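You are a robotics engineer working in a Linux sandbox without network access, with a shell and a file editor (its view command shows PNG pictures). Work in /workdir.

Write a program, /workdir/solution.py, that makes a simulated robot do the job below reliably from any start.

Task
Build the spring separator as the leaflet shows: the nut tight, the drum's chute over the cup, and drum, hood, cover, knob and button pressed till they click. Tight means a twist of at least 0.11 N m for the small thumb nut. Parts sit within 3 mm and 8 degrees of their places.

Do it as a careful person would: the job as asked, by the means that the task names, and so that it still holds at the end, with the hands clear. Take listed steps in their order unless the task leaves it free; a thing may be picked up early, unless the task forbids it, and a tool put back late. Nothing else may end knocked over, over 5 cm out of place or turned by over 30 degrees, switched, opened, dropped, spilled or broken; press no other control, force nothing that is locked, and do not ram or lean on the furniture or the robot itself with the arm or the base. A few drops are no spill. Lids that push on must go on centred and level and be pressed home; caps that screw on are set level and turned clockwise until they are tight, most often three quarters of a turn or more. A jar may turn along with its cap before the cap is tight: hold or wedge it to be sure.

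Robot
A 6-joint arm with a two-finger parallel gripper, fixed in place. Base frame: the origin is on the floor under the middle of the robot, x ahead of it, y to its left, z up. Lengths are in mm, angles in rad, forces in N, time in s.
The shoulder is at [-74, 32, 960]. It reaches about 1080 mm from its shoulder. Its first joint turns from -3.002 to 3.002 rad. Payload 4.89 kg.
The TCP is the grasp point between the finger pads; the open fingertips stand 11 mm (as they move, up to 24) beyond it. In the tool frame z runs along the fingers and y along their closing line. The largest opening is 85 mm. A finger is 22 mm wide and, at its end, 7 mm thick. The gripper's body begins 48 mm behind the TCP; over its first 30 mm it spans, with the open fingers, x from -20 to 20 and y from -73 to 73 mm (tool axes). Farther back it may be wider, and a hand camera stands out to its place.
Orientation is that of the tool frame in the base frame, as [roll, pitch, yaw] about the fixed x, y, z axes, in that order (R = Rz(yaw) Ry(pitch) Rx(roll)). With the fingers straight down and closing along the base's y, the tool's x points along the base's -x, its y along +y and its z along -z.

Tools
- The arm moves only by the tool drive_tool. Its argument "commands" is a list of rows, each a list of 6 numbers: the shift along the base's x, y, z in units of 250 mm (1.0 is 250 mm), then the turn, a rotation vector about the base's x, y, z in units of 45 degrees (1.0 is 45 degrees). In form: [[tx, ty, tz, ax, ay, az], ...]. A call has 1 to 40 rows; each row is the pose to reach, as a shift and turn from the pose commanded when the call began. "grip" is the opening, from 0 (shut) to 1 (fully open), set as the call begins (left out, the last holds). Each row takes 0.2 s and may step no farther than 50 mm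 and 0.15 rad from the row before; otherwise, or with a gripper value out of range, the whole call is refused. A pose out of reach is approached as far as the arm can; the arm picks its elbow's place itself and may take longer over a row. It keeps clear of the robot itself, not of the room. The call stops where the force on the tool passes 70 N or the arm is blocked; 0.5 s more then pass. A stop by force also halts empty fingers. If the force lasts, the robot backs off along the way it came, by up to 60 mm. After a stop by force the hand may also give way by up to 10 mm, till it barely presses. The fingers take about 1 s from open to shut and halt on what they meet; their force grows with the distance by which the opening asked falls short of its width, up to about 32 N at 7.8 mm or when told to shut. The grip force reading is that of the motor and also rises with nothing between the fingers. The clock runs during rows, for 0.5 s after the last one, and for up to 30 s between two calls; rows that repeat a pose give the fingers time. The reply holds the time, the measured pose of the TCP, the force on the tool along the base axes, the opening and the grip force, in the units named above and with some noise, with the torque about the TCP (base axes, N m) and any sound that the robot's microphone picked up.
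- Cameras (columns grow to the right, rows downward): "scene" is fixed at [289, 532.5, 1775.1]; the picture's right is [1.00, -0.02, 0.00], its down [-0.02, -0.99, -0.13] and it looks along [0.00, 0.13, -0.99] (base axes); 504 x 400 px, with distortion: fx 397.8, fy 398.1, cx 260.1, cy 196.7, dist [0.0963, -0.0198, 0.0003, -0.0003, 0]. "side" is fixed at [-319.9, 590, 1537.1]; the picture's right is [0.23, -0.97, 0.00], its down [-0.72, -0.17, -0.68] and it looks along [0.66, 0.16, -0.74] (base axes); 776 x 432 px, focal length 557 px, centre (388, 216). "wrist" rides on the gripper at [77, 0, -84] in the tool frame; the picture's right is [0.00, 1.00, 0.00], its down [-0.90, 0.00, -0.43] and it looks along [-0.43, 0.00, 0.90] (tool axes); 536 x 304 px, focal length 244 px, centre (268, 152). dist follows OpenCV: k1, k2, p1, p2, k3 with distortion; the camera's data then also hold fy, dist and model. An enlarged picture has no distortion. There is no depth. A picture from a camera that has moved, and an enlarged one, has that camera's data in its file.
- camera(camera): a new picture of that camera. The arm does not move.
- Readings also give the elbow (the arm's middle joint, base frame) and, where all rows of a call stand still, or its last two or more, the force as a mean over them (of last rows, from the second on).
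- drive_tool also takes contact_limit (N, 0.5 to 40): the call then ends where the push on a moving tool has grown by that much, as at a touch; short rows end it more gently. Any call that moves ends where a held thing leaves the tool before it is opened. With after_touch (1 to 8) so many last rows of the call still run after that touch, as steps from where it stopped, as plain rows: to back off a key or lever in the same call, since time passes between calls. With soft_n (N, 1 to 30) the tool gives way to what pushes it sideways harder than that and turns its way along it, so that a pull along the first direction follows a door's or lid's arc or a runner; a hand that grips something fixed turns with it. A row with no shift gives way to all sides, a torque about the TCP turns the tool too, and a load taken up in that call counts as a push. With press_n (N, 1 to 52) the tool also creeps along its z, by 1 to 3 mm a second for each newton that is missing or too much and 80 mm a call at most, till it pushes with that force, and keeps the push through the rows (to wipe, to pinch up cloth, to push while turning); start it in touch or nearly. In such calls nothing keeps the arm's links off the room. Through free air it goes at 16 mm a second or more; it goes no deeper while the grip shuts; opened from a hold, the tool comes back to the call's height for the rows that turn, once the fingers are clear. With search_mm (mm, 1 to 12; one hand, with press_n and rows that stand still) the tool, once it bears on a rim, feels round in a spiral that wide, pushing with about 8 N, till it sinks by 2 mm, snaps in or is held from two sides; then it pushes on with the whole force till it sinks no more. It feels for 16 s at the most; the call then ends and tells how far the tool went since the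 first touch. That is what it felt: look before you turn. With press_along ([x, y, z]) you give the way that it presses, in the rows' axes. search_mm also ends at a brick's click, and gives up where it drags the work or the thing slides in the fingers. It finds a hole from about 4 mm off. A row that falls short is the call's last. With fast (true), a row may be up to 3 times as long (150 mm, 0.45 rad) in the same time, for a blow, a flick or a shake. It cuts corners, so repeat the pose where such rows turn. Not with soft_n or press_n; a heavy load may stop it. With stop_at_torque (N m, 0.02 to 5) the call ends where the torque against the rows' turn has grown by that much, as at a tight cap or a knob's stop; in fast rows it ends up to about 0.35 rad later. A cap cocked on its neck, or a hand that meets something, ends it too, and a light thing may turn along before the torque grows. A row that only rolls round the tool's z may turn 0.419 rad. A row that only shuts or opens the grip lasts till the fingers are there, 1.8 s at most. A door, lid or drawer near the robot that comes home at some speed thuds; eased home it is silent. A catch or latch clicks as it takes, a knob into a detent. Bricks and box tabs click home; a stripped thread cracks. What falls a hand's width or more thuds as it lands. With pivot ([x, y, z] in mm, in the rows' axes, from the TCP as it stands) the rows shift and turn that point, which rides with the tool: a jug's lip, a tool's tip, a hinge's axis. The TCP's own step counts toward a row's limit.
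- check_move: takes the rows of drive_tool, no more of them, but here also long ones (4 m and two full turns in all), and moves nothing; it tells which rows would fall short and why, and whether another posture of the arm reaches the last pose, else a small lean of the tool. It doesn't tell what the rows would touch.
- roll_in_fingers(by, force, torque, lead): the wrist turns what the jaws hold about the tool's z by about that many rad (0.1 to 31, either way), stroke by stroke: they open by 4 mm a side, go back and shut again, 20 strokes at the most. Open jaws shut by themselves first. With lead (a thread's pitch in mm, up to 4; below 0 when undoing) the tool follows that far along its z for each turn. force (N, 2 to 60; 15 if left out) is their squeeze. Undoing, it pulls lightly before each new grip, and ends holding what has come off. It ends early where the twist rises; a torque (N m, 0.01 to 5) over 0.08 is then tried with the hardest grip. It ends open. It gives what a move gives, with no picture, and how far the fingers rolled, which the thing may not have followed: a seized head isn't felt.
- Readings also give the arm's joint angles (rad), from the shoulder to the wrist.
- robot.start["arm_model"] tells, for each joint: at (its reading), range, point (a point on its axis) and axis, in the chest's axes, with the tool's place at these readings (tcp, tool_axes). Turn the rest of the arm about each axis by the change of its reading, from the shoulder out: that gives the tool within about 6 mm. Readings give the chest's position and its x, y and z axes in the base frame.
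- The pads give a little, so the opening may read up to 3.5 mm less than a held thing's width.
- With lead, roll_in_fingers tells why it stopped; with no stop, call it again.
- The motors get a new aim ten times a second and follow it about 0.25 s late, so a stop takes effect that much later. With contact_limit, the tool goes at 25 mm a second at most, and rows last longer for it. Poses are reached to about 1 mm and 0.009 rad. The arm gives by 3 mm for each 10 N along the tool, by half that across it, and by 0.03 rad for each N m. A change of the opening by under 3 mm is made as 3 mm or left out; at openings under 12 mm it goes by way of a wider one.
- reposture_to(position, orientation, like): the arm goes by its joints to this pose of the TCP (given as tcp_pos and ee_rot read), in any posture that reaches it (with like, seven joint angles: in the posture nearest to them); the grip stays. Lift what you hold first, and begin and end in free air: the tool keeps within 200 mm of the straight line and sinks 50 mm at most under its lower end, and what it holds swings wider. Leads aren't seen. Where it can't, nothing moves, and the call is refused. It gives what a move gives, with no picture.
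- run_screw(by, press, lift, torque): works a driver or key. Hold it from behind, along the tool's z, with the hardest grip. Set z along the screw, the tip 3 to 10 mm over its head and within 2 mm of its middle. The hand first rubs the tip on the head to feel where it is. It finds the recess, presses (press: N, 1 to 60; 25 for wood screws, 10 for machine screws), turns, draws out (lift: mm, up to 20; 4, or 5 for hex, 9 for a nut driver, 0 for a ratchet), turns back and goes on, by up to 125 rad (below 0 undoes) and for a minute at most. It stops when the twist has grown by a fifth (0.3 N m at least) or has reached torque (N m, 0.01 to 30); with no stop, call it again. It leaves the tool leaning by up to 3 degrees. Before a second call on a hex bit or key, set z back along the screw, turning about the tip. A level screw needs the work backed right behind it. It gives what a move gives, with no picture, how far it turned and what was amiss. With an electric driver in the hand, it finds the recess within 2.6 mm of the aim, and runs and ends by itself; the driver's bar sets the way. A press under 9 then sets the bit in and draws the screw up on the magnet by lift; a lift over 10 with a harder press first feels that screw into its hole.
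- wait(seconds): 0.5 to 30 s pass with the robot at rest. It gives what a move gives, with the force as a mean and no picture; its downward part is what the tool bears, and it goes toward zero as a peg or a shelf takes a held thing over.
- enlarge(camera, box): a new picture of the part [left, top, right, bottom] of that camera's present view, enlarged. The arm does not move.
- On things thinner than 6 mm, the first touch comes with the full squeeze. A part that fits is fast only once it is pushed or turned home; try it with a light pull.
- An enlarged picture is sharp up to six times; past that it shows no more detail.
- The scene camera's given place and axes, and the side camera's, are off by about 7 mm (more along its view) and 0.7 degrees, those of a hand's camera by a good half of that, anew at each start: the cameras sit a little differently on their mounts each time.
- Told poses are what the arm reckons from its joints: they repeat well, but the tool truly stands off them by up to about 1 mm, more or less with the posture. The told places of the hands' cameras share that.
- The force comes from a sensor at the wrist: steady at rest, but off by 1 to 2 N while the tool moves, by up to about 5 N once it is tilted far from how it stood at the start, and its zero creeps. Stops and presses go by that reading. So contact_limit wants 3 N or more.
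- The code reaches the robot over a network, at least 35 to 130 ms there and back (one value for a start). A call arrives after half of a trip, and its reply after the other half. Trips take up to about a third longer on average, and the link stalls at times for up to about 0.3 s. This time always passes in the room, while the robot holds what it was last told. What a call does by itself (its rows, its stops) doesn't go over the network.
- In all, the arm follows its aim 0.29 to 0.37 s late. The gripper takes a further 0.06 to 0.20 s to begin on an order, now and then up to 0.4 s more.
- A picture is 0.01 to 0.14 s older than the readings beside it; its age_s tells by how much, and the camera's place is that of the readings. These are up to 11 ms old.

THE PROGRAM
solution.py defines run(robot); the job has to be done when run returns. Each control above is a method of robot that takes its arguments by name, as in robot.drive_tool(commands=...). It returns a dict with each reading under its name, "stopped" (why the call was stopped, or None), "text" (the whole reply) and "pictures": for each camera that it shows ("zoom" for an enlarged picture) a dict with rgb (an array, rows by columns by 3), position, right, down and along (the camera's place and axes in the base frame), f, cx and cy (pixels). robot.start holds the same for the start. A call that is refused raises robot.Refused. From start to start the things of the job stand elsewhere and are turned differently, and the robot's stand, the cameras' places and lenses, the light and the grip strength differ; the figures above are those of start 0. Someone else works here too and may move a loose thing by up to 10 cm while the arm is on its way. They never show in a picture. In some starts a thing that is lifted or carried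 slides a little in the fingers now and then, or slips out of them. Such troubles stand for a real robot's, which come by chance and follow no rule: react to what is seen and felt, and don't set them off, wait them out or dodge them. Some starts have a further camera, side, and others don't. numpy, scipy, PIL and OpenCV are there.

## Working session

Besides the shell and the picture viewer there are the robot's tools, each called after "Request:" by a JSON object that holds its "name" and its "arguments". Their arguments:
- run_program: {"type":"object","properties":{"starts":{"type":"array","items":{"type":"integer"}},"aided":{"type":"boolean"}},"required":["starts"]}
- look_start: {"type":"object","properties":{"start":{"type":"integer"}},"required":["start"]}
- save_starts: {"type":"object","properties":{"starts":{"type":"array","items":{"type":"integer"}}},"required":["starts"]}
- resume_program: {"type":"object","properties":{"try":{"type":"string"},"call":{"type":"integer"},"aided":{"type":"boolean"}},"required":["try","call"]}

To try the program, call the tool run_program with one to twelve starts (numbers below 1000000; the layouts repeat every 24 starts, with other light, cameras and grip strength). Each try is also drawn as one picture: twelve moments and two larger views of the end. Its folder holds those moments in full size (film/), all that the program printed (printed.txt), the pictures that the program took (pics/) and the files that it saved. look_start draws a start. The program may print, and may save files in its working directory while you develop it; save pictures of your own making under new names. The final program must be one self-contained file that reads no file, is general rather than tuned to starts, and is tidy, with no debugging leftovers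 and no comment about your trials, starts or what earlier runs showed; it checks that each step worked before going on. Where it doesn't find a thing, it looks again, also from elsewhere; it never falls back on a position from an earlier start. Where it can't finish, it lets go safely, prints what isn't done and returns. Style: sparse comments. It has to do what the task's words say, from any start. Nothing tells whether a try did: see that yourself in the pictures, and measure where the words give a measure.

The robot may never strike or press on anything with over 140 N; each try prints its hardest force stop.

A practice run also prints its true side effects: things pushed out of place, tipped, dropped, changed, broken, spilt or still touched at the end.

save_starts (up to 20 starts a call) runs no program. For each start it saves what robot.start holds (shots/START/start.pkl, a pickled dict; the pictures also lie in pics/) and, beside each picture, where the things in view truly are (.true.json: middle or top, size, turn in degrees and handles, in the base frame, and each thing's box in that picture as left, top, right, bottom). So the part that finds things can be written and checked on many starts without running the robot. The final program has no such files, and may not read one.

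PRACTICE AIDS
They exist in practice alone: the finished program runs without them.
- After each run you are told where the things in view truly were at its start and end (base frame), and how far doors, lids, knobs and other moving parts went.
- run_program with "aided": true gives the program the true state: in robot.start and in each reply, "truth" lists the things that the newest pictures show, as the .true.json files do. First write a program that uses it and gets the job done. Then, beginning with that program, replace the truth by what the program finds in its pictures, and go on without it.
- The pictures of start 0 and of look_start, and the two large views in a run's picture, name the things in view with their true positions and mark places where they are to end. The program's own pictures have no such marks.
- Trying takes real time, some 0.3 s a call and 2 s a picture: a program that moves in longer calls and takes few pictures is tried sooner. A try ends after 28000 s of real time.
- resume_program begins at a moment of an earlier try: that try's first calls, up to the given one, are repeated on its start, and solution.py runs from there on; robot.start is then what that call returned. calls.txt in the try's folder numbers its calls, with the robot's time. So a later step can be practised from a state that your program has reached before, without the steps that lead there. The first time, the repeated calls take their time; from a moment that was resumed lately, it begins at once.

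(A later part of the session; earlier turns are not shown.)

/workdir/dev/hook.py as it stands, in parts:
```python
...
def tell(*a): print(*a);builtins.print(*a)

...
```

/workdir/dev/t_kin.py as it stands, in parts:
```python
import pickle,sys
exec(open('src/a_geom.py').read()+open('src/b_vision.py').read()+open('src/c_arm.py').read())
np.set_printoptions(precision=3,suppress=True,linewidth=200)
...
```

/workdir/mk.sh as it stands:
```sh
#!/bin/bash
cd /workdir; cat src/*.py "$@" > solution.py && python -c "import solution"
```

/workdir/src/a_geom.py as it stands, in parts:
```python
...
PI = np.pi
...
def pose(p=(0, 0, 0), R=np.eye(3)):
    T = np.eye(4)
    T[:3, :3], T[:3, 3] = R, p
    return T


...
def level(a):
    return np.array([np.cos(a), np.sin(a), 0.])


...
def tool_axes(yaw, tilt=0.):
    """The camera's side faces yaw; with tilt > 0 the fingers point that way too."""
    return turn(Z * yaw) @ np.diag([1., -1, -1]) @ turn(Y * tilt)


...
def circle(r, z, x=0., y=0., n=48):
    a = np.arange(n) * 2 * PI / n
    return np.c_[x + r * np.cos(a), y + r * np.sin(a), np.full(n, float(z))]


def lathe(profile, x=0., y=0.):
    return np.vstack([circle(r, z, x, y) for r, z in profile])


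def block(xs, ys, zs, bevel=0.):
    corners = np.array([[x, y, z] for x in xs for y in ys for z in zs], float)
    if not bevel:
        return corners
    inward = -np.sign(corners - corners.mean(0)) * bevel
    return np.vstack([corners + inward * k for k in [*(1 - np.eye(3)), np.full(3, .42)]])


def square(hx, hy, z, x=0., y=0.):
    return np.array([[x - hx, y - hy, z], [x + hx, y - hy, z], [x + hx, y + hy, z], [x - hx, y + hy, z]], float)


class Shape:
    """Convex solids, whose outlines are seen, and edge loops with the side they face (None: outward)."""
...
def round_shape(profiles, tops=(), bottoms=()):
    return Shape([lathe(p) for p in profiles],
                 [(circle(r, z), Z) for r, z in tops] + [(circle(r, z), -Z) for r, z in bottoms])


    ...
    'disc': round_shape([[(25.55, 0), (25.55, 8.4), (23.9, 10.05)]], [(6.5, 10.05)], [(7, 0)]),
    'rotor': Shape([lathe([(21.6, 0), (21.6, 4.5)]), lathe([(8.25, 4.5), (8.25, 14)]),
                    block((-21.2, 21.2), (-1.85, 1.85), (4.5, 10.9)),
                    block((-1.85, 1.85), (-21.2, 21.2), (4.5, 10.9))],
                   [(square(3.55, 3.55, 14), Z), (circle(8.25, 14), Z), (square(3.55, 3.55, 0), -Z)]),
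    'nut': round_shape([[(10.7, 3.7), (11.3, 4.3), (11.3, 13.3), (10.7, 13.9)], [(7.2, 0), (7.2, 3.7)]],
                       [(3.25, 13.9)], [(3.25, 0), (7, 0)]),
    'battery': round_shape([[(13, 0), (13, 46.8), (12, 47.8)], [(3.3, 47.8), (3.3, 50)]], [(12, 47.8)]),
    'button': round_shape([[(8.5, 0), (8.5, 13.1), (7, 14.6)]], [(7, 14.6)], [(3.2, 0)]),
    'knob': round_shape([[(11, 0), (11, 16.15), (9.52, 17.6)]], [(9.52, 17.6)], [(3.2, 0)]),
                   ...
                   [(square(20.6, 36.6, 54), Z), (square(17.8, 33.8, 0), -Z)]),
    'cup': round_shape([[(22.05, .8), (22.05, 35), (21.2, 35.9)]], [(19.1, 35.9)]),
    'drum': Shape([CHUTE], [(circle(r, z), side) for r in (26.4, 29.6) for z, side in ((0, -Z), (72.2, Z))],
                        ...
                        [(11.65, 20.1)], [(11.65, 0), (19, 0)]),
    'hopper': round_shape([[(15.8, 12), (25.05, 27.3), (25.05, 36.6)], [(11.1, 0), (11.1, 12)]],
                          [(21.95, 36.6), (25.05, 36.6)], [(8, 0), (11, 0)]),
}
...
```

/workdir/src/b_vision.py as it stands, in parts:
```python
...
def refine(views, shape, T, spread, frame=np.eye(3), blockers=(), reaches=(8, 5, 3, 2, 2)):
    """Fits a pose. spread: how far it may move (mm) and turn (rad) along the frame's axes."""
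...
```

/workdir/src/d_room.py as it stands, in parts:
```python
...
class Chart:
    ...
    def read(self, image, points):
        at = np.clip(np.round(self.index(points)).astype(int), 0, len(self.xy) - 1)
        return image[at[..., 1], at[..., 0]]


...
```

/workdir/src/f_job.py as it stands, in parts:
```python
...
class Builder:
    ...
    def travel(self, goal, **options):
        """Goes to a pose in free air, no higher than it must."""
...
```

```bash
cd /workdir && cat src/f_job.py
```

```text
# ---------------------------------------------------------------- the job

class Step:
    """One part's step; lengths in mm, heights from the deck.

    seat: its height when home; entry: where it first meets its mate; rest: how far short of
    home it stops before it is pressed or screwed; tips, width: where and how wide it is held;
    pusher: the opening with which the fingertips press on its top; turns: its equal headings.
    """

    def __init__(self, name, at, seat, entry, tips, width, mate=None, rest=0., pusher=None, turns=0, hover=(0, 0)):
        self.name, self.at, self.seat, self.entry, self.rest = name, at, seat, entry, rest
        self.tips, self.width, self.mate, self.pusher, self.turns = tips, width, mate, pusher, turns
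        self.hover = np.r_[hover, entry - seat + 30]
        self.kind = kind_of(name)
        self.shape = SHAPES[self.kind]
        self.home = pose((*at, DECK + seat))


def kind_of(name):
    return name.split()[-1]


def shape_of(name):
    return SHAPES[kind_of(name)]


STEPS = [
    Step('disc', SPINDLE, 0, 36, 2, 51),
    Step('rotor', SPINDLE, 10.1, 36, 1.8, 43, turns=4),
    Step('nut', SPINDLE, 24.1, 36, 3.5, 22.6, rest=6),
    Step('rear battery', WELLS[1], 0, 13.5, 24, 26, hover=(40, 0)),
    Step('front battery', WELLS[0], 0, 13.5, 24, 26, hover=(40, 0)),
    Step('button', RUN_PIN, 0, 9.5, 3, 17, rest=2, pusher=0),
    Step('knob', SPEED_PIN, 0, 9.5, 4, 22, rest=2, pusher=0, hover=(10, -25)),
    Step('cover', HOLDER, 0, 50, 26, 42, rest=2, pusher=14, turns=2),
    Step('cup', CUP_RING, 0, 5, 15, 44),
    Step('drum', SPINDLE, 0, 38, 46, 59.2, mate='disc', rest=2, pusher=49.5, turns=1),
    Step('ring', SPINDLE, 64.2, 72.5, 9.5, 59.1, mate='drum'),
    Step('hood', SPINDLE, 74.3, 82.5, 9.5, 59.1, mate='ring', rest=2, pusher=36),
    Step('hopper', SPINDLE, 82.4, 94.5, 23, 50, mate='hood'),
]


class Grasp:
    """The tool's pose in the part's frame, and the width that it grips."""

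    def __init__(self, T, width, lean, cost=0., axial=False):
        self.T, self.width, self.lean, self.axial = T, width, lean, axial
        self.cost = cost

    @property
    def opening(self):
        return min(self.width + 15, 85)

    @property
    def release(self):
        return min(self.width + 7, 85)


def upright_grasps(step):
    grasps = []
    for tilt in np.radians([0, -8, 8, -16, 16, -24, 24, -32, 32]):
        if step.kind == 'cover':
            ways = [(0, 74), (PI, 74), (PI / 2, 42), (-PI / 2, 42)]
        elif step.kind == 'drum':
            ways = [(k * PI + a, step.width) for k in (0, 1) for a in (0, -.25, .25, -.5, .5)]
        elif step.kind == 'rotor':
            ways = [(k * PI / 2, step.width) for k in range(4)]
        else:
            ways = [(0, step.width)]
        for yaw, width in ways:
            R = tool_axes(yaw, tilt)
            point = Z * (step.tips + 4.75 + 3 * abs(np.sin(tilt)))
            inner = np.array([-5 * np.sin(tilt), 0, reach_out(width) - 4.75])
            grasps.append(Grasp(pose(point - R @ inner, R), width, tilt, 14 * tilt ** 2 + 2 * abs(tilt)))
    return grasps


def side_grasps(step, T, leans):
    """Grasps on a lying part, the hand leaning towards the part's top by the given angles."""
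    up = T[:3, :3].T @ Z
    up = unit(up - up[2] * Z)
    along = {'drum': 25., 'cover': 30.}.get(step.kind, step.shape.height / 2)
    width = step.width if step.kind != 'cover' else 74. if abs(up[0]) > .7 else 42.
    deep = 10. if step.kind in ('drum', 'cover') else 5.
    grasps = []
    for lean in leans:
        z = -(up * np.cos(lean) + Z * np.sin(lean))
        for side in (1, -1):
            y = side * np.cross(up, Z)
            R = np.stack([np.cross(y, z), y, z], 1)
            grasps.append(Grasp(pose(Z * along - z * (reach_out(width) - deep), R), width, lean, axial=True))
    return grasps


ALL_WAYS = np.arange(36) * PI / 18


class Builder:
    def __init__(self, robot):
        self.arm = Arm(robot)
        self.kin = self.arm.kin
        self.room = Room()
        self.held = None
        self.moved = set()

    # ------------------------------------------------------------ planning

    def costs(self, tools, width, skip=None):
        """What speaks against each tool pose; infinite where it is out of reach or blocked."""
        tools = np.array(tools)
        q, spare = self.kin.joints(tools)
        above = tools.copy()
        above[:, 2, 3] += 60
        spare = np.minimum(spare, self.kin.joints(above)[1])
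        cost = np.full(len(tools), np.inf)
        good = np.flatnonzero(spare > 4)
        if len(good):
            hand = hand_balls(width)
            balls = np.array([np.vstack([placed_balls(T, hand), self.kin.balls(T)]) for T in tools[good]])
            least, beside, unknown = self.room.gaps(balls, skip)
            cost[good] = (np.where(least < .8, np.inf, 0) + 6 * np.exp(-beside / 5) + np.exp(-beside / 20)
                          + 3 * np.exp(-np.maximum(unknown, -4) / 5) + 4 * np.exp(-spare[good] / 12)
                          + .08 * q[good, 5] ** 2 + 2 * np.exp((abs(q[good, 5]) - 3) / .08))
        return cost

    def best_pick(self, step, T, grasp):
        starts = spun(T, ALL_WAYS) if is_upright(T) and not step.turns else [T]
        cost = self.costs([S @ grasp.T for S in starts], grasp.opening, step.name)
        return cost.min(), starts[cost.argmin()]

    def plan(self, step, T, grasps, goals):
        """The cheapest (cost, grasp, part's pose now, its goal) among the choices."""
        best = (np.inf, None, None, None)
        for grasp in grasps:
            if grasp.cost < best[0]:
                pick, start = self.best_pick(step, T, grasp)
                if pick + grasp.cost < best[0]:
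                    put = self.costs([G @ grasp.T for G, _ in goals], grasp.release, step.name)
                    put = put + [extra for _, extra in goals]
                    if pick + put.min() + grasp.cost < best[0]:
                        best = (pick + put.min() + grasp.cost, grasp, start, goals[put.argmin()][0])
        return best

    def homes(self, step):
        ways = np.arange(step.turns) * 2 * PI / step.turns if step.turns else ALL_WAYS
        return [(T, 0.) for T in spun(self.room.base @ step.home, ways)]

    def free_spots(self, step, count=7):
        """Clear places on the table, well within reach."""
        room = self.room
        grid = np.arange(-400, 401, 20.)
        xy = np.stack(np.meshgrid(grid, grid), -1).reshape(-1, 2) + room.base[:2, 3]
        balls = np.c_[xy, np.full(len(xy), room.table + 5), np.zeros(len(xy))][:, None]
        _, beside, unknown = room.gaps(balls, step.name)
        edge = room.chart.read(room.margin, xy)
        clear = np.minimum(np.minimum(beside, unknown), edge) - step.shape.span / 2
        far = np.linalg.norm(xy - self.kin.origin[:2], axis=1)
        cost = 4 * np.exp(-clear / 15) + (np.maximum(abs(far - 680) - 90, 0) / 60) ** 2
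        cost = np.where(clear > 8, cost + np.linalg.norm(xy - room.base[:2, 3], axis=1) / 400, np.inf)
        spots = []
        while len(spots) < count and np.isfinite(cost.min()):
            i = cost.argmin()
            spots.append((np.r_[xy[i], room.table], cost[i]))
            cost[np.linalg.norm(xy - xy[i], axis=1) < 55] = np.inf
        return spots

    def next_move(self, step, T):
        """Plans the part's next move: to its home, or else to a better place or stance on the table."""
        ways = ALL_WAYS[::2]
        if is_upright(T):
            grasps = upright_grasps(step)
            if step.kind == 'nut':
                direct = self.plan(step, T, grasps[:1], self.homes(step))
            else:
                direct = self.plan(step, T, grasps, self.homes(step))
            here = min(self.best_pick(step, T, g)[0] for g in grasps if g.lean == 0)
            if direct[1] is not None and (abs(direct[1].lean) < .3 or here < 4 or step.name in self.moved):
                return 'home', direct
            goals = [(G, c) for p, c in self.free_spots(step) for G in spun(pose(p), ways)]
            aside = self.plan(step, T, grasps, goals)
            return ('aside', aside) if aside[1] is not None else ('home', direct)
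        spots = self.free_spots(step)
        leans = side_grasps(step, T, np.radians([45, 52, 38, 58, 32]))
        for grasp in leans:
            grasp.cost = 8 * (grasp.lean - PI / 4) ** 2
        raised = self.plan(step, T, leans, [(G, c) for p, c in spots for G in spun(pose(p), ways)])
        if raised[0] < 9 or (raised[1] is not None and step.name in self.moved):
            return 'raise', raised
        goals, middle = [], apply(T, step.shape.middle)
        for p, c in spots:
            lying = [pose(np.r_[p[:2], middle[2]], turn(Z * a)) @ pose(-middle) @ T for a in ways]
            then = np.min([self.costs([G @ g.T for G in lying], g.opening, step.name) for g in leans[:6]], 0)
            goals += [(G, c + extra) for G, extra in zip(lying, then) if np.isfinite(extra)]
        grasps = side_grasps(step, T, np.radians([0, 12, -12, 24, -24, 36, -36, 48]))
        for grasp in grasps:
            grasp.cost = 3 * grasp.lean ** 2
        aside = self.plan(step, T, grasps, goals) if goals else (np.inf, None)
        return ('aside', aside) if aside[1] is not None else ('raise', raised)

    # ------------------------------------------------------------ moving

    def clear_way(self, poses, skip):
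        balls = hand_balls(max(self.arm.width, 30))
        if self.held:
            points = apply(self.held[1], self.held[0].shape.points[::4])
            balls = np.vstack([balls, np.c_[points, np.zeros(len(points))]])
        balls = np.array([np.vstack([placed_balls(T, balls), self.kin.balls(T)]) for T in poses])
        least, _, unknown = self.room.gaps(balls, skip)
        return min(least.min(), unknown.min())

    def within_reach(self, T):
        inward = -unit(np.r_[(T[:3, 3] - self.kin.origin)[:2], 0])
        for _ in range(60):
            if self.kin.joints(T)[1] > 8:
                break
            T = shifted(T, inward * 6)
        return T

    def travel(self, goal, **options):
        """Goes to a pose in free air, no higher than it must."""
        arm, skip = self.arm, self.held[0].name if self.held else None
        best = None
        for lift in (0, 25, 50, 80, 120, 170):
            height = min(arm.aim[2, 3], goal[2, 3]) + lift
            first, last = [self.within_reach(shifted(T, Z * (height - T[2, 3]))) if height > T[2, 3] + 1 else T
                           for T in (arm.aim, goal)]
            across = arm.swing(first, last)
            dense = [P for a, b in zip([first, *across], across) for P in arm.line(b, 20, a)]
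            gap = self.clear_way([first] + dense, skip)
            if best is None or gap > best[0] + 2:
                best = gap, first, across, last
            if gap > 16:
                break
        _, first, across, last = best
        poses = (arm.line(first) if first is not arm.aim else []) + across
        poses += arm.line(goal, start=last) if last is not goal else []
        self.expect(arm.follow(poses + [goal], **options))

    def expect(self, stopped):
        """Raises where a move did not go as planned."""
        if self.held and self.arm.width < self.held[2].width - 6:
            raise Lost('the %s left the fingers' % self.held[0].name)
        if stopped:
            raise Trouble(stopped)

    def look_pose(self, R, point, ahead):
        """A pose with these axes from which the point is in clear view."""
        return self.within_reach(pose(point - R @ [15, 0, ahead], R))

    # ------------------------------------------------------------ the base and the camera

    def calibrate(self):
        """Finds the hand camera's true mount and the table's height, rolling the hand over the base."""
        arm, room = self.arm, self.room
        for _ in range(4):
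            views = []
            for roll in (0, 1.9, -1.9):
                out = heading(room.base[:3, 3] - self.kin.origin)
                if not views:
                    over = self.within_reach(pose(room.base[:3, 3] + Z * 175, tool_axes(out + PI)))
                self.travel(pose(over[:3, 3], tool_axes(out + PI + roll)), grip=1.)
                views.append(arm.look(apply(room.base, BASE.points), margin=1.2))
            tips = arm.look(apply(arm.tool, block((-11, 11), (-52, 52), (-10, 12))), margin=1.15)
            mount, base, quality = fit_mount(views, tips, room.base)
            if quality > .7:
                arm.mount, room.base, room.table = mount, base, base[2, 3]
                return
            self.survey()
        raise Trouble('the base was not found')

    def check_base(self, near=None):
        """Fits the base from where the hand is; returns the close view, or None if it has been moved."""
        arm, room = self.arm, self.room
        views = [arm.look(apply(room.base, BASE.points), margin=1.1)]
        held = [apply(views[0].tool @ self.held[1], s) for s in self.held[0].shape.solids + list(
            self.held[0].shape.clear)] if self.held else []
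        spread = [3, 3, 1, 0, 0, .03]
        for T in (room.base, slide_search(views[0], BASE, room.base, [X, Y], 12, room.blockers() + held)[0]):
            T = refine(views, BASE, T, spread, blockers=room.blockers() + held, reaches=(6, 4, 3, 2))
            if support(views[0], BASE, T, room.blockers() + held) > .6:
                break
        else:
            return None
        room.base = T
        if near is None:
            return views[0]
        views.append(arm.look(apply(T, near)))
        room.base = refine(views, BASE, T, [1, 1, 1, 0, 0, .005], blockers=room.blockers() + held, reaches=(4, 3, 2))
        views[1].hand += held
        return views[1]

    # ------------------------------------------------------------ handling

    def inspect(self, step, T, span=16):
        """A close look at a part on the table; its pose, or None if it is not there."""
        arm, shape = self.arm, step.shape
        around = np.vstack([apply(T, shape.points) + d * span for d in (X, -X, Y, -Y)])
        view = arm.look(around, margin=1.)
        hidden = self.room.hiding(view, step.name, T)
        tries = [T]
        if step.turns or not is_upright(T):
            middle = apply(T, shape.middle)
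            ways = [0] if span < 5 else np.arange(-45, 45, 7.5) if step.kind == 'rotor' else np.arange(-18, 19, 6)
            tries = [pose(middle, turn(Z * np.radians(a))) @ pose(-middle) @ T for a in ways]
        T = max((slide_search(view, shape, S, [X, Y], span, hidden) for S in tries), key=lambda found: found[1])[0]
        yaw = .1 if step.turns or not is_upright(T) else 0
        T = refine([view], shape, T, [2, 2, .15, 0, 0, yaw], blockers=hidden)
        return T if support(view, shape, T, hidden) > .55 else None

    def approach(self, step):
        """Finds the part, plans its next move and leaves the hand above it."""
        room = self.room
        for _ in range(4):
            if step.name not in room.loose:
                self.search(step)
            T = room.loose[step.name]
            grasp, start = self.next_move(step, T)[1][1:3]
            if grasp is None:
                raise Trouble('no way to take the %s' % step.name)
            R = (start @ grasp.T)[:3, :3]
            top = apply(T, step.shape.middle)
            top[2] = apply(T, step.shape.points)[:, 2].max()
            self.travel(self.look_pose(R, top, 75 + step.shape.span * .3), grip=1.)
            T = self.inspect(step, T)
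            if T is not None:
                room.loose[step.name] = T
                aim, (_, grasp, start, goal) = self.next_move(step, T)
                if grasp is not None:
                    return aim, grasp, start, goal
            else:
                del room.loose[step.name]
        raise Trouble('the %s was not found' % step.name)

    def pick(self, step, grasp, T):
        arm = self.arm
        goal = T @ grasp.T
        way = -goal[:3, 2] if grasp.axial else Z
        height = apply(T, step.shape.points)[:, 2].max() - apply(goal, Z * reach_out(grasp.width))[2]
        above = shifted(goal, way * (height + 14) / way[2])
        self.travel(self.within_reach(shifted(above, Z * 15)), grip=grasp.opening / 85)
        self.expect(arm.go(above, settle=2))
        T = self.inspect(step, T, span=3)
        if T is None:
            raise Trouble('the %s is no longer there' % step.name)
        goal = T @ grasp.T
        if arm.go(goal, step=8, contact_limit=7) and arm.tool[2, 3] > goal[2, 3] + 2:
            arm.go(above)
            raise Trouble('the fingers met something beside the %s' % step.name)
        arm.grip(0)
        if not -4.5 < arm.width - grasp.width < 2.5:
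            arm.grip(grasp.opening)
            arm.go(above)
            raise Trouble('the fingers missed the %s' % step.name)
        inhand = inverse(arm.tool) @ T
        inhand[1, 3] = 0
        self.held = step, inhand, grasp
        del self.room.loose[step.name]
        self.expect(arm.go(shifted(arm.aim, Z * 20), step=20, settle=0))

    def check_hold(self):
        """Measures how the part sits in the fingers."""
        arm, (step, inhand, grasp) = self.arm, self.held
        view = arm.look(apply(arm.tool @ inhand, step.shape.points), margin=1.4)
        frame, expected = view.tool[:3, :3], view.tool @ inhand
        spin = .04 if step.turns and is_upright(expected) else .01
        T = refine([view], step.shape, expected, [.6, .4, .3, .005, .01, spin], frame, reaches=(6, 4, 3, 2, 2))
        best = support(view, step.shape, T, within=2), T
        if best[0] < .85:
            best = best[0] + .12, T
            pivot = apply(view.tool, Z * (reach_out(grasp.width) - 6))
            for pitch in (0, -.1, .1, -.2, .2, -.35, .35):
                T = pose(pivot, turn(frame[:, 1] * pitch)) @ pose(-pivot) @ expected
                T = slide_search(view, step.shape, T, [frame[:, 0], frame[:, 2]], 8)[0]
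                T = refine([view], step.shape, T, [3, .4, 3, .005, .06, spin], frame, reaches=(12, 8, 5, 3, 2, 2))
                best = max(best, (support(view, step.shape, T, within=2), T), key=lambda found: found[0])
        if best[0] < .5:
            raise Trouble('the %s is not held as it should be' % step.name)
        self.held = step, inverse(view.tool) @ best[1], grasp

    def tool_for(self, goal):
        """The tool pose that brings the held part to the goal."""
        step, inhand, _ = self.held
        if step.turns or not is_upright(goal):
            return goal @ inverse(inhand)
        now = self.arm.tool @ inhand
        return pose(goal[:3, 3], turn_between(now[:3, 2], goal[:3, 2]) @ now[:3, :3]) @ inverse(inhand)

    def let_go(self, rise):
        arm, (_, _, grasp) = self.arm, self.held
        self.held = None
        arm.grip(grasp.opening if grasp.axial else grasp.release)
        way = -arm.aim[:3, 2] if grasp.axial else Z
        arm.go(self.within_reach(shifted(arm.aim, way * rise / way[2])), step=20, settle=0)

    def set_down(self, goal):
        """Puts the held part on the table."""
        arm, (step, _, grasp) = self.arm, self.held
        self.travel(self.within_reach(shifted(goal @ inverse(self.held[1]), Z * 35)))
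        self.check_hold()
        tool = goal @ inverse(self.held[1])
        self.expect(arm.go(shifted(tool, Z * 6)))
        arm.go(shifted(tool, -Z * 4), step=2, contact_limit=3.5)
        self.expect(None)
        self.room.loose[step.name] = goal
        self.moved.add(step.name)
        self.let_go(apply(goal, step.shape.points)[:, 2].max() - apply(tool, Z * reach_out(grasp.width))[2] + 18)

    def line_up(self, step, local):
        """Carries the part over its home (local: in the base's frame); returns its goal."""
        arm, room = self.arm, self.room
        for _ in range(3):
            tool = room.base @ pose(step.hover) @ local @ inverse(self.held[1])
            self.travel(self.within_reach(shifted(tool, -tool[:3, 0] * 12)))
            self.check_hold()
            reach = 30 if step.mate else 22
            view = self.check_base(np.vstack([circle(reach, DECK + z, *step.at) for z in (step.seat, step.entry)]))
            if view is not None:
                break
            self.find_base()
        else:
            raise Trouble('the base was not found')
        goal = room.base @ local
        if step.mate:
            mate = room.base @ room.built[step.mate]
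            others = [s for s in room.blockers(step.mate) if s[:, 2].max() > mate[2, 3] + shape_of(step.mate).height]
            seen = refine([view], shape_of(step.mate), mate, [.7, .7, .3, 0, 0, 0], blockers=others, reaches=(5, 3, 2))
            if support(view, shape_of(step.mate), seen, others) > .5:
                goal = shifted(goal, (mate[:3, 3] - goal[:3, 3]) * [1, 1, 0] + seen[:3, 3] - mate[:3, 3])
        return goal

    def offset(self, goal):
        """How far the held part is beside its goal, and above it."""
        off = (self.arm.tool @ self.held[1])[:3, 3] - goal[:3, 3]
        return np.hypot(*off[:2]), off[2]

    def lower(self, step, goal, feel):
        """Lowers the part into its home; whether it got there."""
        arm, tool, depth = self.arm, self.tool_for(goal), step.entry - step.seat
        self.expect(arm.go(shifted(tool, Z * (depth + 14)), settle=0))
        self.expect(arm.go(shifted(tool, Z * (depth + 8)), settle=1))
        self.expect(arm.go(shifted(tool, Z * (depth + 4)), settle=2))
        arm.sounds = ''
        arm.go(shifted(tool, -Z * 2), step=3, contact_limit=5)
        self.expect(None)
        if self.offset(goal)[1] > step.rest + 2.3 and feel:
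            arm.press(8, rows=2, search_mm=2.5)
            arm.press(2, rows=2)
            self.expect(None)
        beside, above = self.offset(goal)
        return beside < 3 and -2.5 < above < step.rest + 2.3 and self.check_base() is not None

    def clicked(self):
        return 'snap' in self.arm.sounds or 'click' in self.arm.sounds

    def press_home(self, step, goal):
        """Presses on the part's top with the fingertips until it clicks."""
        arm, R = self.arm, self.arm.aim[:3, :3]
        tip = np.array([-np.clip(R[2, 0] * 60, -6.15, 6.15), 0, reach_out(step.pusher) - 4.75])
        tool = pose(goal[:3, 3] + Z * (step.shape.height + 4.75) - R @ tip, R)
        arm.grip(step.pusher)
        self.expect(arm.go(shifted(tool, Z * (step.rest + 5)), step=10, settle=2))
        arm.go(shifted(tool, -Z * 2), step=3, contact_limit=5)
        for force in (25, 35, 48):
            if not self.clicked():
                arm.press(force, rows=6)
        arm.press(2, rows=2)
        above = arm.tool[2, 3] - tool[2, 3]
        arm.go(self.within_reach(shifted(tool, Z * 25)), step=20, settle=0)
        return above

    def tighten(self, step):
        arm = self.arm
        for _ in range(5):
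            arm.roll(by=31., force=15., torque=.16, lead=1.)
            if 'twist' in arm.reading['text']:
                break

    def confirm(self, step, local):
        """Looks at the part that was let go; whether it sits in its home."""
        room = self.room
        view = self.check_base(apply(local, step.shape.points))
        if view is None:
            return False
        T = room.base @ local
        hidden = room.hiding(view, step.name, T)
        T = refine([view], step.shape, T, [1, 1, 1, .01, .01, .03 * bool(step.turns)], blockers=hidden)
        room.built[step.name] = inverse(room.base) @ T
        return support(view, step.shape, T, hidden) > .45

    def fit(self, step, goal):
        """Puts the held part into its home and makes it fast."""
        arm, room = self.arm, self.room
        local = inverse(room.base) @ goal
        for attempt in range(4):
            goal = self.line_up(step, local)
            if self.lower(step, goal, feel=attempt > 0):
                break
            arm.go(shifted(arm.aim, Z * (step.entry - step.seat + 8 - self.offset(goal)[1])), step=10, settle=0)
        else:
            raise Trouble('the %s does not go in' % step.name)
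        if step.kind == 'nut':
            self.tighten(step)
        if step.pusher is not None:
            arm.press(16, rows=6)
            arm.press(2, rows=2)
        self.let_go(step.shape.height - step.tips + 20)
        room.built[step.name] = local
        if step.pusher is not None and not self.clicked():
            self.press_home(step, room.base @ local)
        self.confirm(step, local)

    def build(self, step):
        for _ in range(5):
            aim, grasp, start, goal = self.approach(step)
            self.pick(step, grasp, start)
            if aim == 'home':
                return self.fit(step, goal)
            self.set_down(goal)
```

```bash
cd /workdir && cat dev/hook.py dev/aided.py dev/e4.py dev/lib.py dev/show.py dev/stat.py dev/sh.sh; ls runs shots/0 shots/0/pics; cat shots/0/pics/*scene*.true.json | head -60
```

```text
# ---- development hooks
import pickle, time, traceback
np.set_printoptions(precision=2, suppress=True, linewidth=200)
LOG=[]; NCALL=[0]
import builtins,sys
_lf=[]
def print(*a,**k):
    if not _lf: _lf.append(open('log.txt','w'))
    builtins.print(*a,file=_lf[0],flush=True)
def tell(*a): print(*a);builtins.print(*a)

STD=('time','tcp_pos','ee_rot','contact_force','moment','gripper_width','grip_force','joint angles','elbow','chest position','chest axes',"joints allow a turn about the tool's z of",'mean force')
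class Spy:
    def __init__(s,robot): s._r=robot;s.start=robot.start;s.Refused=robot.Refused;s.truth=robot.start.get('truth')
    def __getattr__(s,k):
        f=getattr(s._r,k)
        def g(**kw):
            NCALL[0]+=1
            r=f(**kw)
            if r.get('truth'): s.truth=r['truth']
            if 'tcp_pos' in r:
                ex=[l[:230] for l in r['text'].split('\n') if l.split(':')[0] not in STD and not l.startswith('stops so far')]
                o={a:(round(b,2) if isinstance(b,float) else b) for a,b in kw.items() if a!='commands'}
                print('  #%d %s t=%.0f'%(NCALL[0],k[:5],r['time']),len(kw.get('commands',[])),o,r['tcp_pos'],'F',r['contact_force'],'M',r['moment'],'w',r['gripper_width'],r['grip_force'],*ex)
            return r
        return g
_look=Arm.look
def look(self,*a,**k):
    v=_look(self,*a,**k);v.n=NCALL[0]
    v.rec=dict(n=v.n,rgb=v.rgb,f=v.f,c=v.centre,T=v.T.copy(),told=v.told,tool=getattr(v,'tool',None),w=getattr(v,'width',None),fits=[],truth=self.robot.truth,who=[f.name for f in traceback.extract_stack()][-5:-1])
    LOG.append(v.rec);return v
Arm.look=look
def shname(sh): return next((k for k,s in SHAPES.items() if s is sh),'base' if sh is BASE else '?')
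_support=support
def support(view,shape,T,blockers=(),within=1.5):
    s=_support(view,shape,T,blockers,within)
    if hasattr(view,'rec') and view.rec['who'][-1] not in QUIET:
        view.rec['fits'].append((shname(shape),T,list(blockers),s));view.rec['T']=view.T.copy()
        print('  @%d %s %s support %.2f'%(view.n,view.rec['who'][-1],shname(shape),s),T[:3,3],'yaw %.1f tilt %.1f'%(np.degrees(heading(T[:3,0])),np.degrees(angle(T[:3,2],Z))))
    return s
QUIET=('survey','search','photos')
def traced(name,fmt):
    f=getattr(Builder,name)
    def g(self,*a,**k):
        t=time.process_time();r=f(self,*a,**k);print(name,fmt(self,a,r),'cpu %.1f'%(time.process_time()-t));return r
    setattr(Builder,name,g)
def lean(T): return round(float(np.degrees(angle(T[:3,2],-Z))))
traced('next_move',lambda s,a,r:(a[0].name,r[0],round(float(r[1][0]),1))+(() if r[1][1] is None else (r[1][1].width,'lean',lean(r[1][2]@r[1][1].T),lean(r[1][3]@r[1][1].T),'q6',s.kin.joints(np.array([r[1][2]@r[1][1].T,r[1][3]@r[1][1].T]))[0][:,5],r[1][3][:2,3])))
_ch=Builder.check_hold
def check_hold(self,*a,**k):
    h=self.held[1];r=_ch(self,*a,**k);g=self.held[1]
    print('hold',self.held[0].name,'shift',g[:3,3]-h[:3,3],'turn',np.degrees(Rotation.from_matrix(g[:3,:3]@h[:3,:3].T).as_rotvec()));return r
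Builder.check_hold=check_hold
traced('lower',lambda s,a,r:(a[0].name,r,np.round(s.offset(a[1]),2)))
traced('press_home',lambda s,a,r:(a[0].name,r,s.arm.sounds))
traced('confirm',lambda s,a,r:(a[0].name,r,s.room.built[a[0].name][:3,3]-a[0].home[:3,3]))
NAMES={'floor disc':'disc','rotor':'rotor','catch cup':'cup','baffle ring':'ring','hopper':'hopper','battery':'battery','small thumb nut':'nut','separator drum':'drum','drum hood':'hood','battery cover':'cover','speed knob':'knob','run button':'button'}
def survey(self):
    room=self.room;self.arm.look(camera='scene');T=self.arm.robot.truth;room.table=room.table or 740.
    bat=[n for n in('rear battery','front battery') if n not in room.built]
    for t in T:
        c=np.array(t['centre']);yaw=np.radians(t['yaw'])
        if t['name']=='separator base': room.base=pose(np.r_[c[:2],room.table],turn(Z*(yaw+(PI if abs(t['yaw']+91)<3 else 0))))
    for t in T:
        c=np.array(t['centre']);yaw=np.radians(t['yaw']);k=NAMES.get(t['name'])
        if not k or c[2]>780: continue
        if k=='battery': k=bat.pop(0)
        if k in room.built: continue
        R=turn(Z*yaw)
        if t['tilt']>45: R=self.lying(k,yaw)
        P=pose(c-R@[11.6*(k=='drum'),0,shape_of(k).height/2]+Z*(room.table-740),R)
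        room.loose[k]=P
    room.chart=Chart(room.base[:3,3],500,4);room.clutter=np.full(room.chart.xy.shape[:2],200.,np.float32)
    m=np.zeros(room.clutter.shape,np.uint8)
    if not hasattr(self,'hull'): self.hull=np.array([P[:3,3] for P in room.loose.values()])
    cv2.fillConvexPoly(m,cv2.convexHull(np.int32(room.chart.index(self.hull))),1);room.margin=cv2.distanceTransform(m,cv2.DIST_L2,5)*4+np.where(m,35,0)
def lying(self,k,yaw):
    if k=='drum': return turn(Z*yaw)@turn(Y*np.radians(22.5))@turn(X*PI/2*DRUMSIGN)
    return turn(Z*(yaw+COVERFLIP))@turn(Y*PI/2)
Builder.survey=survey;Builder.lying=lying
Builder.search=lambda s,step:s.survey()
Builder.find_base=lambda s:s.survey()
DRUMSIGN=1;COVERFLIP=PI
def run(robot):
    b=Builder(Spy(robot));t0=time.time()
    try:
        b.survey();photos(b);b.calibrate();wristphotos(b);print('mount',b.arm.mount[:3,3],b.room.base[:3,3])
        for step in STEPS:
            for k in range(3):
                try:
                    b.build(step);break
                except Trouble as e:
                    tell('TROUBLE',NCALL[0],step.name,e)
                    if isinstance(e,Lost): b.held=None
                    if b.held: raise
                    b.room.loose.pop(step.name,None);b.arm.go(b.within_reach(shifted(b.arm.aim,Z*60)))
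        b.travel(b.within_reach(shifted(b.arm.aim,Z*100)))
    except Exception: tell(traceback.format_exc()[-500:])
    tell('real %.0f s'%(time.time()-t0))
    pickle.dump(LOG,open('LOG.pkl','wb'))
def photos(b):
    arm,room=b.arm,b.room
    out=heading(room.base[:3,3]-b.kin.origin)
    side=-np.sign(wrap(heading(arm.lens['scene'].eye-b.kin.origin)-out)+1e-6)
    a=out+side*.7
    b.travel(pose(np.r_[(b.kin.origin+level(a)*380)[:2],room.table+300],tool_axes(a+PI)),grip=1.)
    arm.look(camera='scene')
    lens=arm.lens['scene'];ax=[unit(lens.T[:3,k]*[1,1,0]) for k in (0,1)]
    for i in (-1,0,1):
        for j in (-1,0,1):
            c=room.base[:3,3]+ax[0]*i*270+ax[1]*j*250
            arm.look([c+ax[0]*u*180+ax[1]*v*160 for u in (-1,1) for v in (-1,1)],camera='scene',margin=1.)
def wristphotos(b):
    arm,room=b.arm,b.room
    out=heading(room.base[:3,3]-b.kin.origin)
    for k in (-1,1):
        c=room.base[:3,3]+level(out+PI/2)*k*140
        b.travel(b.within_reach(pose(c-level(out)*40+Z*290,tool_axes(out+PI))),grip=1.)
        arm.look()
        arm.look([c+level(out+PI/2)*u*170+level(out)*v*170 for u in (-1,1) for v in (-1,1)],margin=1.)
_follow=Arm.follow
def follow(self,poses,**o):
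    r=_follow(self,poses,**o)
    if 'press_n' not in o and traceback.extract_stack()[-3].name=='lower':
        d=self.tool[:3,3]-poses[-1][:3,3];u=unit((self.tool[:3,3]-self.kin.origin)*[1,1,0])
        print('   miss rad/tan/z',np.array([d@u,d@np.cross(Z,u),d[2]]),'rot',spin_between(poses[-1],self.tool)*1000)
    return r
Arm.follow=follow
import pickle,sys,glob,json
sys.path.insert(0,'/workdir/dev')
from mont import mont
for _f in sorted(glob.glob('/workdir/src/*.py')): exec(compile(open(_f).read(),_f,'exec'))
np.set_printoptions(precision=2,suppress=True,linewidth=200)
def mkview(d,mount=None):
    T=d['tool']@(Arm.MOUNT if mount is None else mount) if d.get('tool') is not None and (mount is not None or 'T' not in d) else d['T']
    v=View(dict(rgb=d['rgb'],f=d['f'],cx=d['c'][0]+.5,cy=d['c'][1]+.5,position=T[:3,3],right=T[:3,0],down=T[:3,1],along=T[:3,2]))
    if d.get('tool') is not None:
        v.tool=d['tool'];v.width=d['w'];v.hand=[apply(v.tool,s(d['w'],k)) for s in (pad,finger_back) for k in (-1,1)]
    return v
def draw(v,items,s=1,txt=None):
    im=cv2.resize(v.rgb[:,:,::-1],None,fx=s,fy=s,interpolation=cv2.INTER_CUBIC)
    for it in items:
        p,n=outline(v,*it)
        if len(p)==0: continue
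        o,f=find_edges(v,p,n,4)
        for u,a,b in zip(v.project(p),o,f):
            x,y=int((u[0]+.5)*s),int((u[1]+.5)*s)
            im[y:y+1+(s>1),x:x+1+(s>1)]=(0,255,255) if b and abs(a)<1.5 else (255,0,255)
    if txt: cv2.putText(im,txt,(4,16),0,.5,(255,255,255),1)
    return im
def calib(views,B,rounds=(25,15,8,5,3,2,2)):
    mount=Arm.MOUNT.copy()
    for reach in rounds:
        A=np.diag(1/np.array([4,4,4,.008,.008,.008,20,20,20,.001,.001,.1])**2);b=np.zeros(12)
        d=inverse(Arm.MOUNT)@mount;b[:3]=-d[:3,3]/16;b[3:6]=-Rotation.from_matrix(d[:3,:3]).as_rotvec()/.008**2
        for v in views:
            v.T=v.tool@mount;R=v.T[:3,:3]
            p,g,o,w=edge_terms(v,BASE,B,(),reach)
            J=np.c_[-g@R,-np.cross(p-v.eye,g)@R,g,np.cross(p-B[:3,3],g)];w=w*.15
            A+=J.T@(J*w[:,None]);b+=J.T@(o*w)
        s=np.linalg.solve(A,b);mount=mount@pose(s[:3],turn(s[3:6]));B=pose(B[:3,3]+s[6:9],turn(s[9:]*Z)@B[:3,:3])
    for v in views:v.T=v.tool@mount
    return mount,B
def fitgeo(sets,make,G,reaches=(10,6,4,3,2),sig=1.5):
    """sets: list of (views,T0,dof mask, per-view shift); make(**G)->Shape"""
    from scipy.optimize import least_squares
    from scipy.spatial import cKDTree
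    names=list(G);n=len(names);nv=sum(len(s[0]) for s in sets)
    x0=np.r_[list(G.values()),np.zeros(6*len(sets)+3*nv)];x=x0.copy()
    def items(x):
        sh=make(**dict(zip(names,x)));k=n+6*len(sets)
        for i,(V,T,mask) in enumerate(sets):
            d=x[n+6*i:n+6*i+6]*mask;Ti=pose(T[:3,3]+d[:3],turn(Z*d[5]*.03)@T[:3,:3]@turn(np.r_[0,d[4],d[3]]*.03))
            for v in V:
                yield v,sh,shifted(Ti,x[k:k+3]);k+=3
    pri=np.r_[np.full(n,1/sig),np.full(6*len(sets),.05),np.full(3*nv,1/.5)]
    for reach in reaches:
        Q=[]
        for v,sh,T in items(x):
            p,nr=outline(v,sh,T);o,f=find_edges(v,p,nr,reach);Q.append(((v.project(p)+nr*o[:,None])[f],v.project(p)[f],nr[f]))
        def res(x):
            out=[]
            for (v,sh,T),(q,u0,n0) in zip(items(x),Q):
                p,nr=outline(v,sh,T,step=2);u=v.project(p);i=cKDTree(np.c_[u,nr*15]).query(np.c_[u0,n0*15])[1]
                out.append(((q-u[i])*nr[i]).sum(1))
            return np.concatenate(out)
        r0=res(x);J=np.stack([(res(x+e*.1)-r0)/.1 for e in np.eye(len(x))],1);J=np.clip(J,-60,60)
        w=.3/(1+(r0/max(reach/3,.6))**2)
        x=x-np.linalg.solve(J.T@(J*w[:,None])+np.diag(pri**2),J.T@(r0*w)+pri**2*(x-x0))
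    return {a:round(float(b),2) for a,b in zip(names,x)},list(items(x)),float(np.median(abs(res(x))))
exec(open('/workdir/dev/lib.py').read())
import functools
@functools.cache
def load(run): return {d['n']:d for d in pickle.load(open(f'/workdir/runs/{run}/LOG.pkl','rb'))}
def show(items,cols=3,s=1,plain=False):
    ims=[]
    for run,n in items:
        d=load(run)[n];v=mkview(d)
        best={f[0]:f for f in sorted(d['fits'],key=lambda f:f[3])}
        ims.append(draw(v,[] if plain else [(BASE if k=='base' else SHAPES[k],f[1],f[2]) for k,f in best.items() if k!='?'],s,f"{run[-7:]} {n} {d['who'][-1]} "+' '.join('%.2f'%f[3] for f in best.values())))
    cv2.imwrite('/workdir/pics/v.png',mont(ims,cols))
if __name__=='__main__':
    a=sys.argv[1:];s=2 if 'x' in a else 1;items=[]
    for w in a:
        if '_' in w: run=w
        elif w.isdigit(): items.append((run,int(w)))
    show(items,3 if s==1 else 2,s,'p' in a)
import sys,re,glob
for r in sys.argv[1:]:
  for f in sorted(glob.glob(f'/workdir/runs/{r}/log.txt')):
    out=[]
    for l in open(f):
        l=l.strip()
        if l.startswith('lower') and 'False' in l: out.append('L:'+re.sub(r"np\.|array|[()' ]|False_?,| cpu.*",'',l[6:]))
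        if l.startswith('confirm') and 'False' in l: out.append('C:'+l.split("'")[1])
        if l.startswith('TROUBLE'): out.append(l[8:70])
        if l.startswith('hold'):
            v=[float(x) for x in re.findall(r'-?\d+\.\d*',l)]
            if max(map(abs,v[:3]))>1.2 or max(map(abs,v[3:]))>2: out.append('H:'+re.sub(' +',' ',l[5:]))
        m=re.match(r'@(\d+) (\w+) (\w+) support ([\d.]+)',l)
        if m and float(m[4])<.65 and m[2]!='check_hold': out.append('@%s %s %s %s'%(m[1],m[2][:7],m[3],m[4]))
        if 'heard' in l and 'snap' not in l: out.append(l[:6]+l[l.index('heard'):][:40])
    print(f.split('/')[-2],'; '.join(out))
#!/bin/bash
# compact view of a printed log
sed -e 's/the force on the tool changed by as much as was asked; the commanded pose now lies on the row.s line, as far along as the tool got/TOUCH/' -e 's/ M \[[^]]*\]//' -e "s/'press_along': \[0.0, 0.0, -1.0\]//" -e 's/array//g' -e "s/contact_limit/cl/" -e 's/ drive / /' -e 's/ {}//' "$1"
runs:
002_start1
004_start0
005_start0
006_start0
007_start0
008_start0
009_start5
009_start8
010_start0
011_start0
012_start0
012_start5
013_start1
013_start10
013_start11
013_start12
013_start13
013_start2
013_start3
013_start4
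013_start6
013_start7
013_start8
013_start9

shots/0:
pics
start.pkl

shots/0/pics:
000_scene.json
000_scene.png
000_scene.true.json
000_side.json
000_side.png
000_side.true.json
000_wrist.json
000_wrist.png
000_wrist.true.json
{"time_s": 0.0, "things": [{"name": "separator base", "centre": [305.0, 745.0, 779.0], "size": [220.0, 120.0, 78.0], "yaw": 0.0, "tilt": 0, "foot_top_z": [740.0, 817.0], "box": [212, 137, 301, 188]}, {"name": "floor disc", "centre": [178.0, 612.0, 745.0], "size": [51.0, 51.0, 10.0], "yaw": -18.0, "tilt": 0, "foot_top_z": [740.0, 750.0], "box": [197, 206, 217, 227]}, {"name": "rotor", "centre": [274.0, 613.0, 747.0], "size": [43.0, 43.0, 14.0], "yaw": -82.0, "tilt": 0, "foot_top_z": [740.0, 754.0], "box": [236, 206, 254, 223]}, {"name": "catch cup", "centre": [392.0, 584.0, 758.0], "size": [44.0, 44.0, 36.0], "yaw": -103.0, "tilt": 0, "foot_top_z": [740.0, 776.0], "box": [283, 215, 302, 234]}, {"name": "baffle ring", "centre": [140.0, 734.0, 749.0], "size": [59.0, 59.0, 18.0], "yaw": -178.0, "tilt": 0, "foot_top_z": [740.0, 758.0], "box": [180, 157, 204, 181]}, {"name": "hopper", "centre": [211.0, 864.0, 758.0], "size": [50.0, 50.0, 37.0], "yaw": -46.0, "tilt": 0, "foot_top_z": [740.0, 777.0], "box": [207, 107, 228, 127]}, {"name": "battery", "centre": [509.0, 765.0, 765.0], "size": [26.0, 26.0, 50.0], "yaw": -135.0, "tilt": 0, "foot_top_z": [740.0, 790.0], "box": [329, 146, 343, 159]}, {"name": "battery", "centre": [513.0, 655.0, 765.0], "size": [26.0, 26.0, 50.0], "yaw": 78.0, "tilt": 0, "foot_top_z": [740.0, 790.0], "box": [332, 189, 346, 202]}, {"name": "small thumb nut", "centre": [460.0, 755.0, 747.0], "size": [23.0, 23.0, 14.0], "yaw": 171.0, "tilt": 0, "foot_top_z": [740.0, 754.0], "box": [311, 154, 320, 163]}, {"name": "separator drum", "centre":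 [74.0, 822.0, 765.0], "size": [83.0, 60.0, 72.0], "yaw": -179.0, "tilt": 90, "foot_top_z": [722.0, 809.0], "box": [148, 116, 180, 150]}, {"name": "drum hood", "centre": [87.0, 612.0, 750.0], "size": [59.0, 59.0, 20.0], "yaw": 87.0, "tilt": 0, "foot_top_z": [740.0, 760.0], "box": [158, 206, 182, 229]}, {"name": "battery cover", "centre": [487.0, 872.0, 761.0], "size": [42.0, 74.0, 54.0], "yaw": 46.0, "tilt": 90, "foot_top_z": [740.0, 782.0], "box": [306, 92, 344, 132]}, {"name": "speed knob", "centre": [464.0, 648.0, 749.0], "size": [22.0, 22.0, 18.0], "yaw": -137.0, "tilt": 0, "foot_top_z": [740.0, 758.0], "box": [314, 195, 323, 204]}, {"name": "run button", "centre": [303.0, 891.0, 747.0], "size": [17.0, 17.0, 15.0], "yaw": -19.0, "tilt": 0, "foot_top_z": [740.0, 755.0], "box": [250, 105, 257, 113]}, {"name": "triangle ring", "centre": [-13.0, 612.0, 745.0], "size": [34.0, 31.0, 10.0], "yaw": 20.0, "tilt": 0, "foot_top_z": [740.0, 750.0], "box": [125, 213, 140, 227]}, {"name": "round ring", "centre": [-68.0, 680.0, 745.0], "size": [34.0, 34.0, 10.0], "yaw": 0.0, "tilt": 0, "foot_top_z": [740.0, 750.0], "box": [101, 185, 116, 199]}]}
```

View /workdir/start0/pics/000_scene.png

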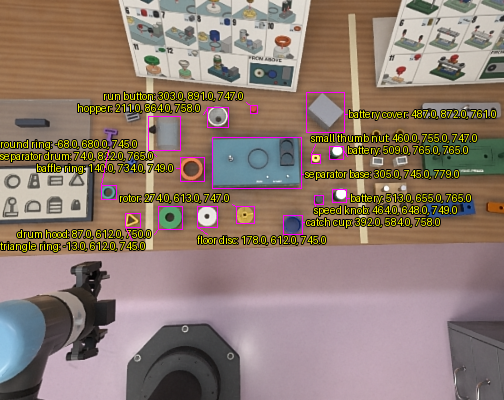

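```bash
cd /workdir && python - <<'E'
import re
s=open('src/a_geom.py').read()
s=s.replace("""    'rotor': Shape([lathe([(21.6, 0), (21.6, 4.5)]), lathe([(8.25, 4.5), (8.25, 14)]),
                    block((-21.2, 21.2), (-1.85, 1.85), (4.5, 10.9)),
                    block((-1.85, 1.85), (-21.2, 21.2), (4.5, 10.9))],
                   [(square(3.55, 3.55, 14), Z), (circle(8.25, 14), Z), (square(3.55, 3.55, 0), -Z)]),
    'nut': round_shape([[(10.7, 3.7), (11.3, 4.3), (11.3, 13.3), (10.7, 13.9)], [(7.2, 0), (7.2, 3.7)]],
                       [(3.25, 13.9)], [(3.25, 0), (7, 0)]),
    'battery': round_shape([[(13, 0), (13, 46.8), (12, 47.8)], [(3.3, 47.8), (3.3, 50)]], [(12, 47.8)]),
""","""    'rotor': Shape([lathe([(21.65, 1), (21.65, 4.9)]), lathe([(8.25, 0), (8.25, 14.1)]),
                    block((-21.2, 21.2), (-1.9, 1.9), (4.9, 10.9)),
                    block((-1.9, 1.9), (-21.2, 21.2), (4.9, 10.9))],
                   [(square(3.55, 3.55, 14.1), Z), (circle(8.25, 14.1), Z), (square(3.55, 3.55, 0), -Z)]),
    'nut': round_shape([[(10.8, 3.9), (11.3, 4.4), (11.3, 13), (10.8, 13.9)], [(7.2, 0), (7.2, 3.9)]],
                       [(3.25, 13.9)], [(3.25, 0), (7, 0)]),
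    'battery': Shape([lathe([(13, 0), (13, 46.7), (12, 47.9)]), lathe([(3.3, 47.9), (3.3, 50)])],
                     [(circle(12, 47.9), Z), (circle(13, 32.4), None), (circle(13, 46.6), None)]),
""")
s=s.replace("[[(22.05, .8), (22.05, 35), (21.2, 35.9)]], [(19.1, 35.9)]","[[(22.15, .5), (22.15, 35.3), (21.2, 35.8)]], [(19.15, 35.8)]")
s=s.replace("[[(15.8, 12), (25.05, 27.3), (25.05, 36.6)]","[[(15.8, 12), (25.15, 27.3), (25.15, 36.6)]").replace("[(21.95, 36.6), (25.05, 36.6)]","[(22, 36.6), (25.15, 36.6)]")
open('src/a_geom.py','w').write(s)
s=open('src/f_job.py').read()
s=s.replace("T = refine([view], shape, T, [2, 2, .15, 0, 0, yaw], blockers=hidden)","T = refine([view], shape, T, [2, 2, 1, 0, 0, yaw], blockers=hidden)")
open('src/f_job.py','w').write(s)
s=open('dev/e4.py').read()
s=s.replace("""    a=out+side*.7
    b.travel(pose(np.r_[(b.kin.origin+level(a)*380)[:2],room.table+300],tool_axes(a+PI)),grip=1.)
""","""    a=out+side*.87
    try: b.travel(pose(np.r_[(b.kin.origin+level(a)*470)[:2],room.table+300],tool_axes(a+PI)),grip=1.)
    except Trouble as e: tell('park',e)
""")
open('dev/e4.py','w').write(s)
E
grep -n "inspect" src/f_job.py; ./mk.sh dev/hook.py dev/aided.py dev/e4.py
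```

```text
298:    def inspect(self, step, T, span=16):
328:            T = self.inspect(step, T)
346:        T = self.inspect(step, T, span=3)
```

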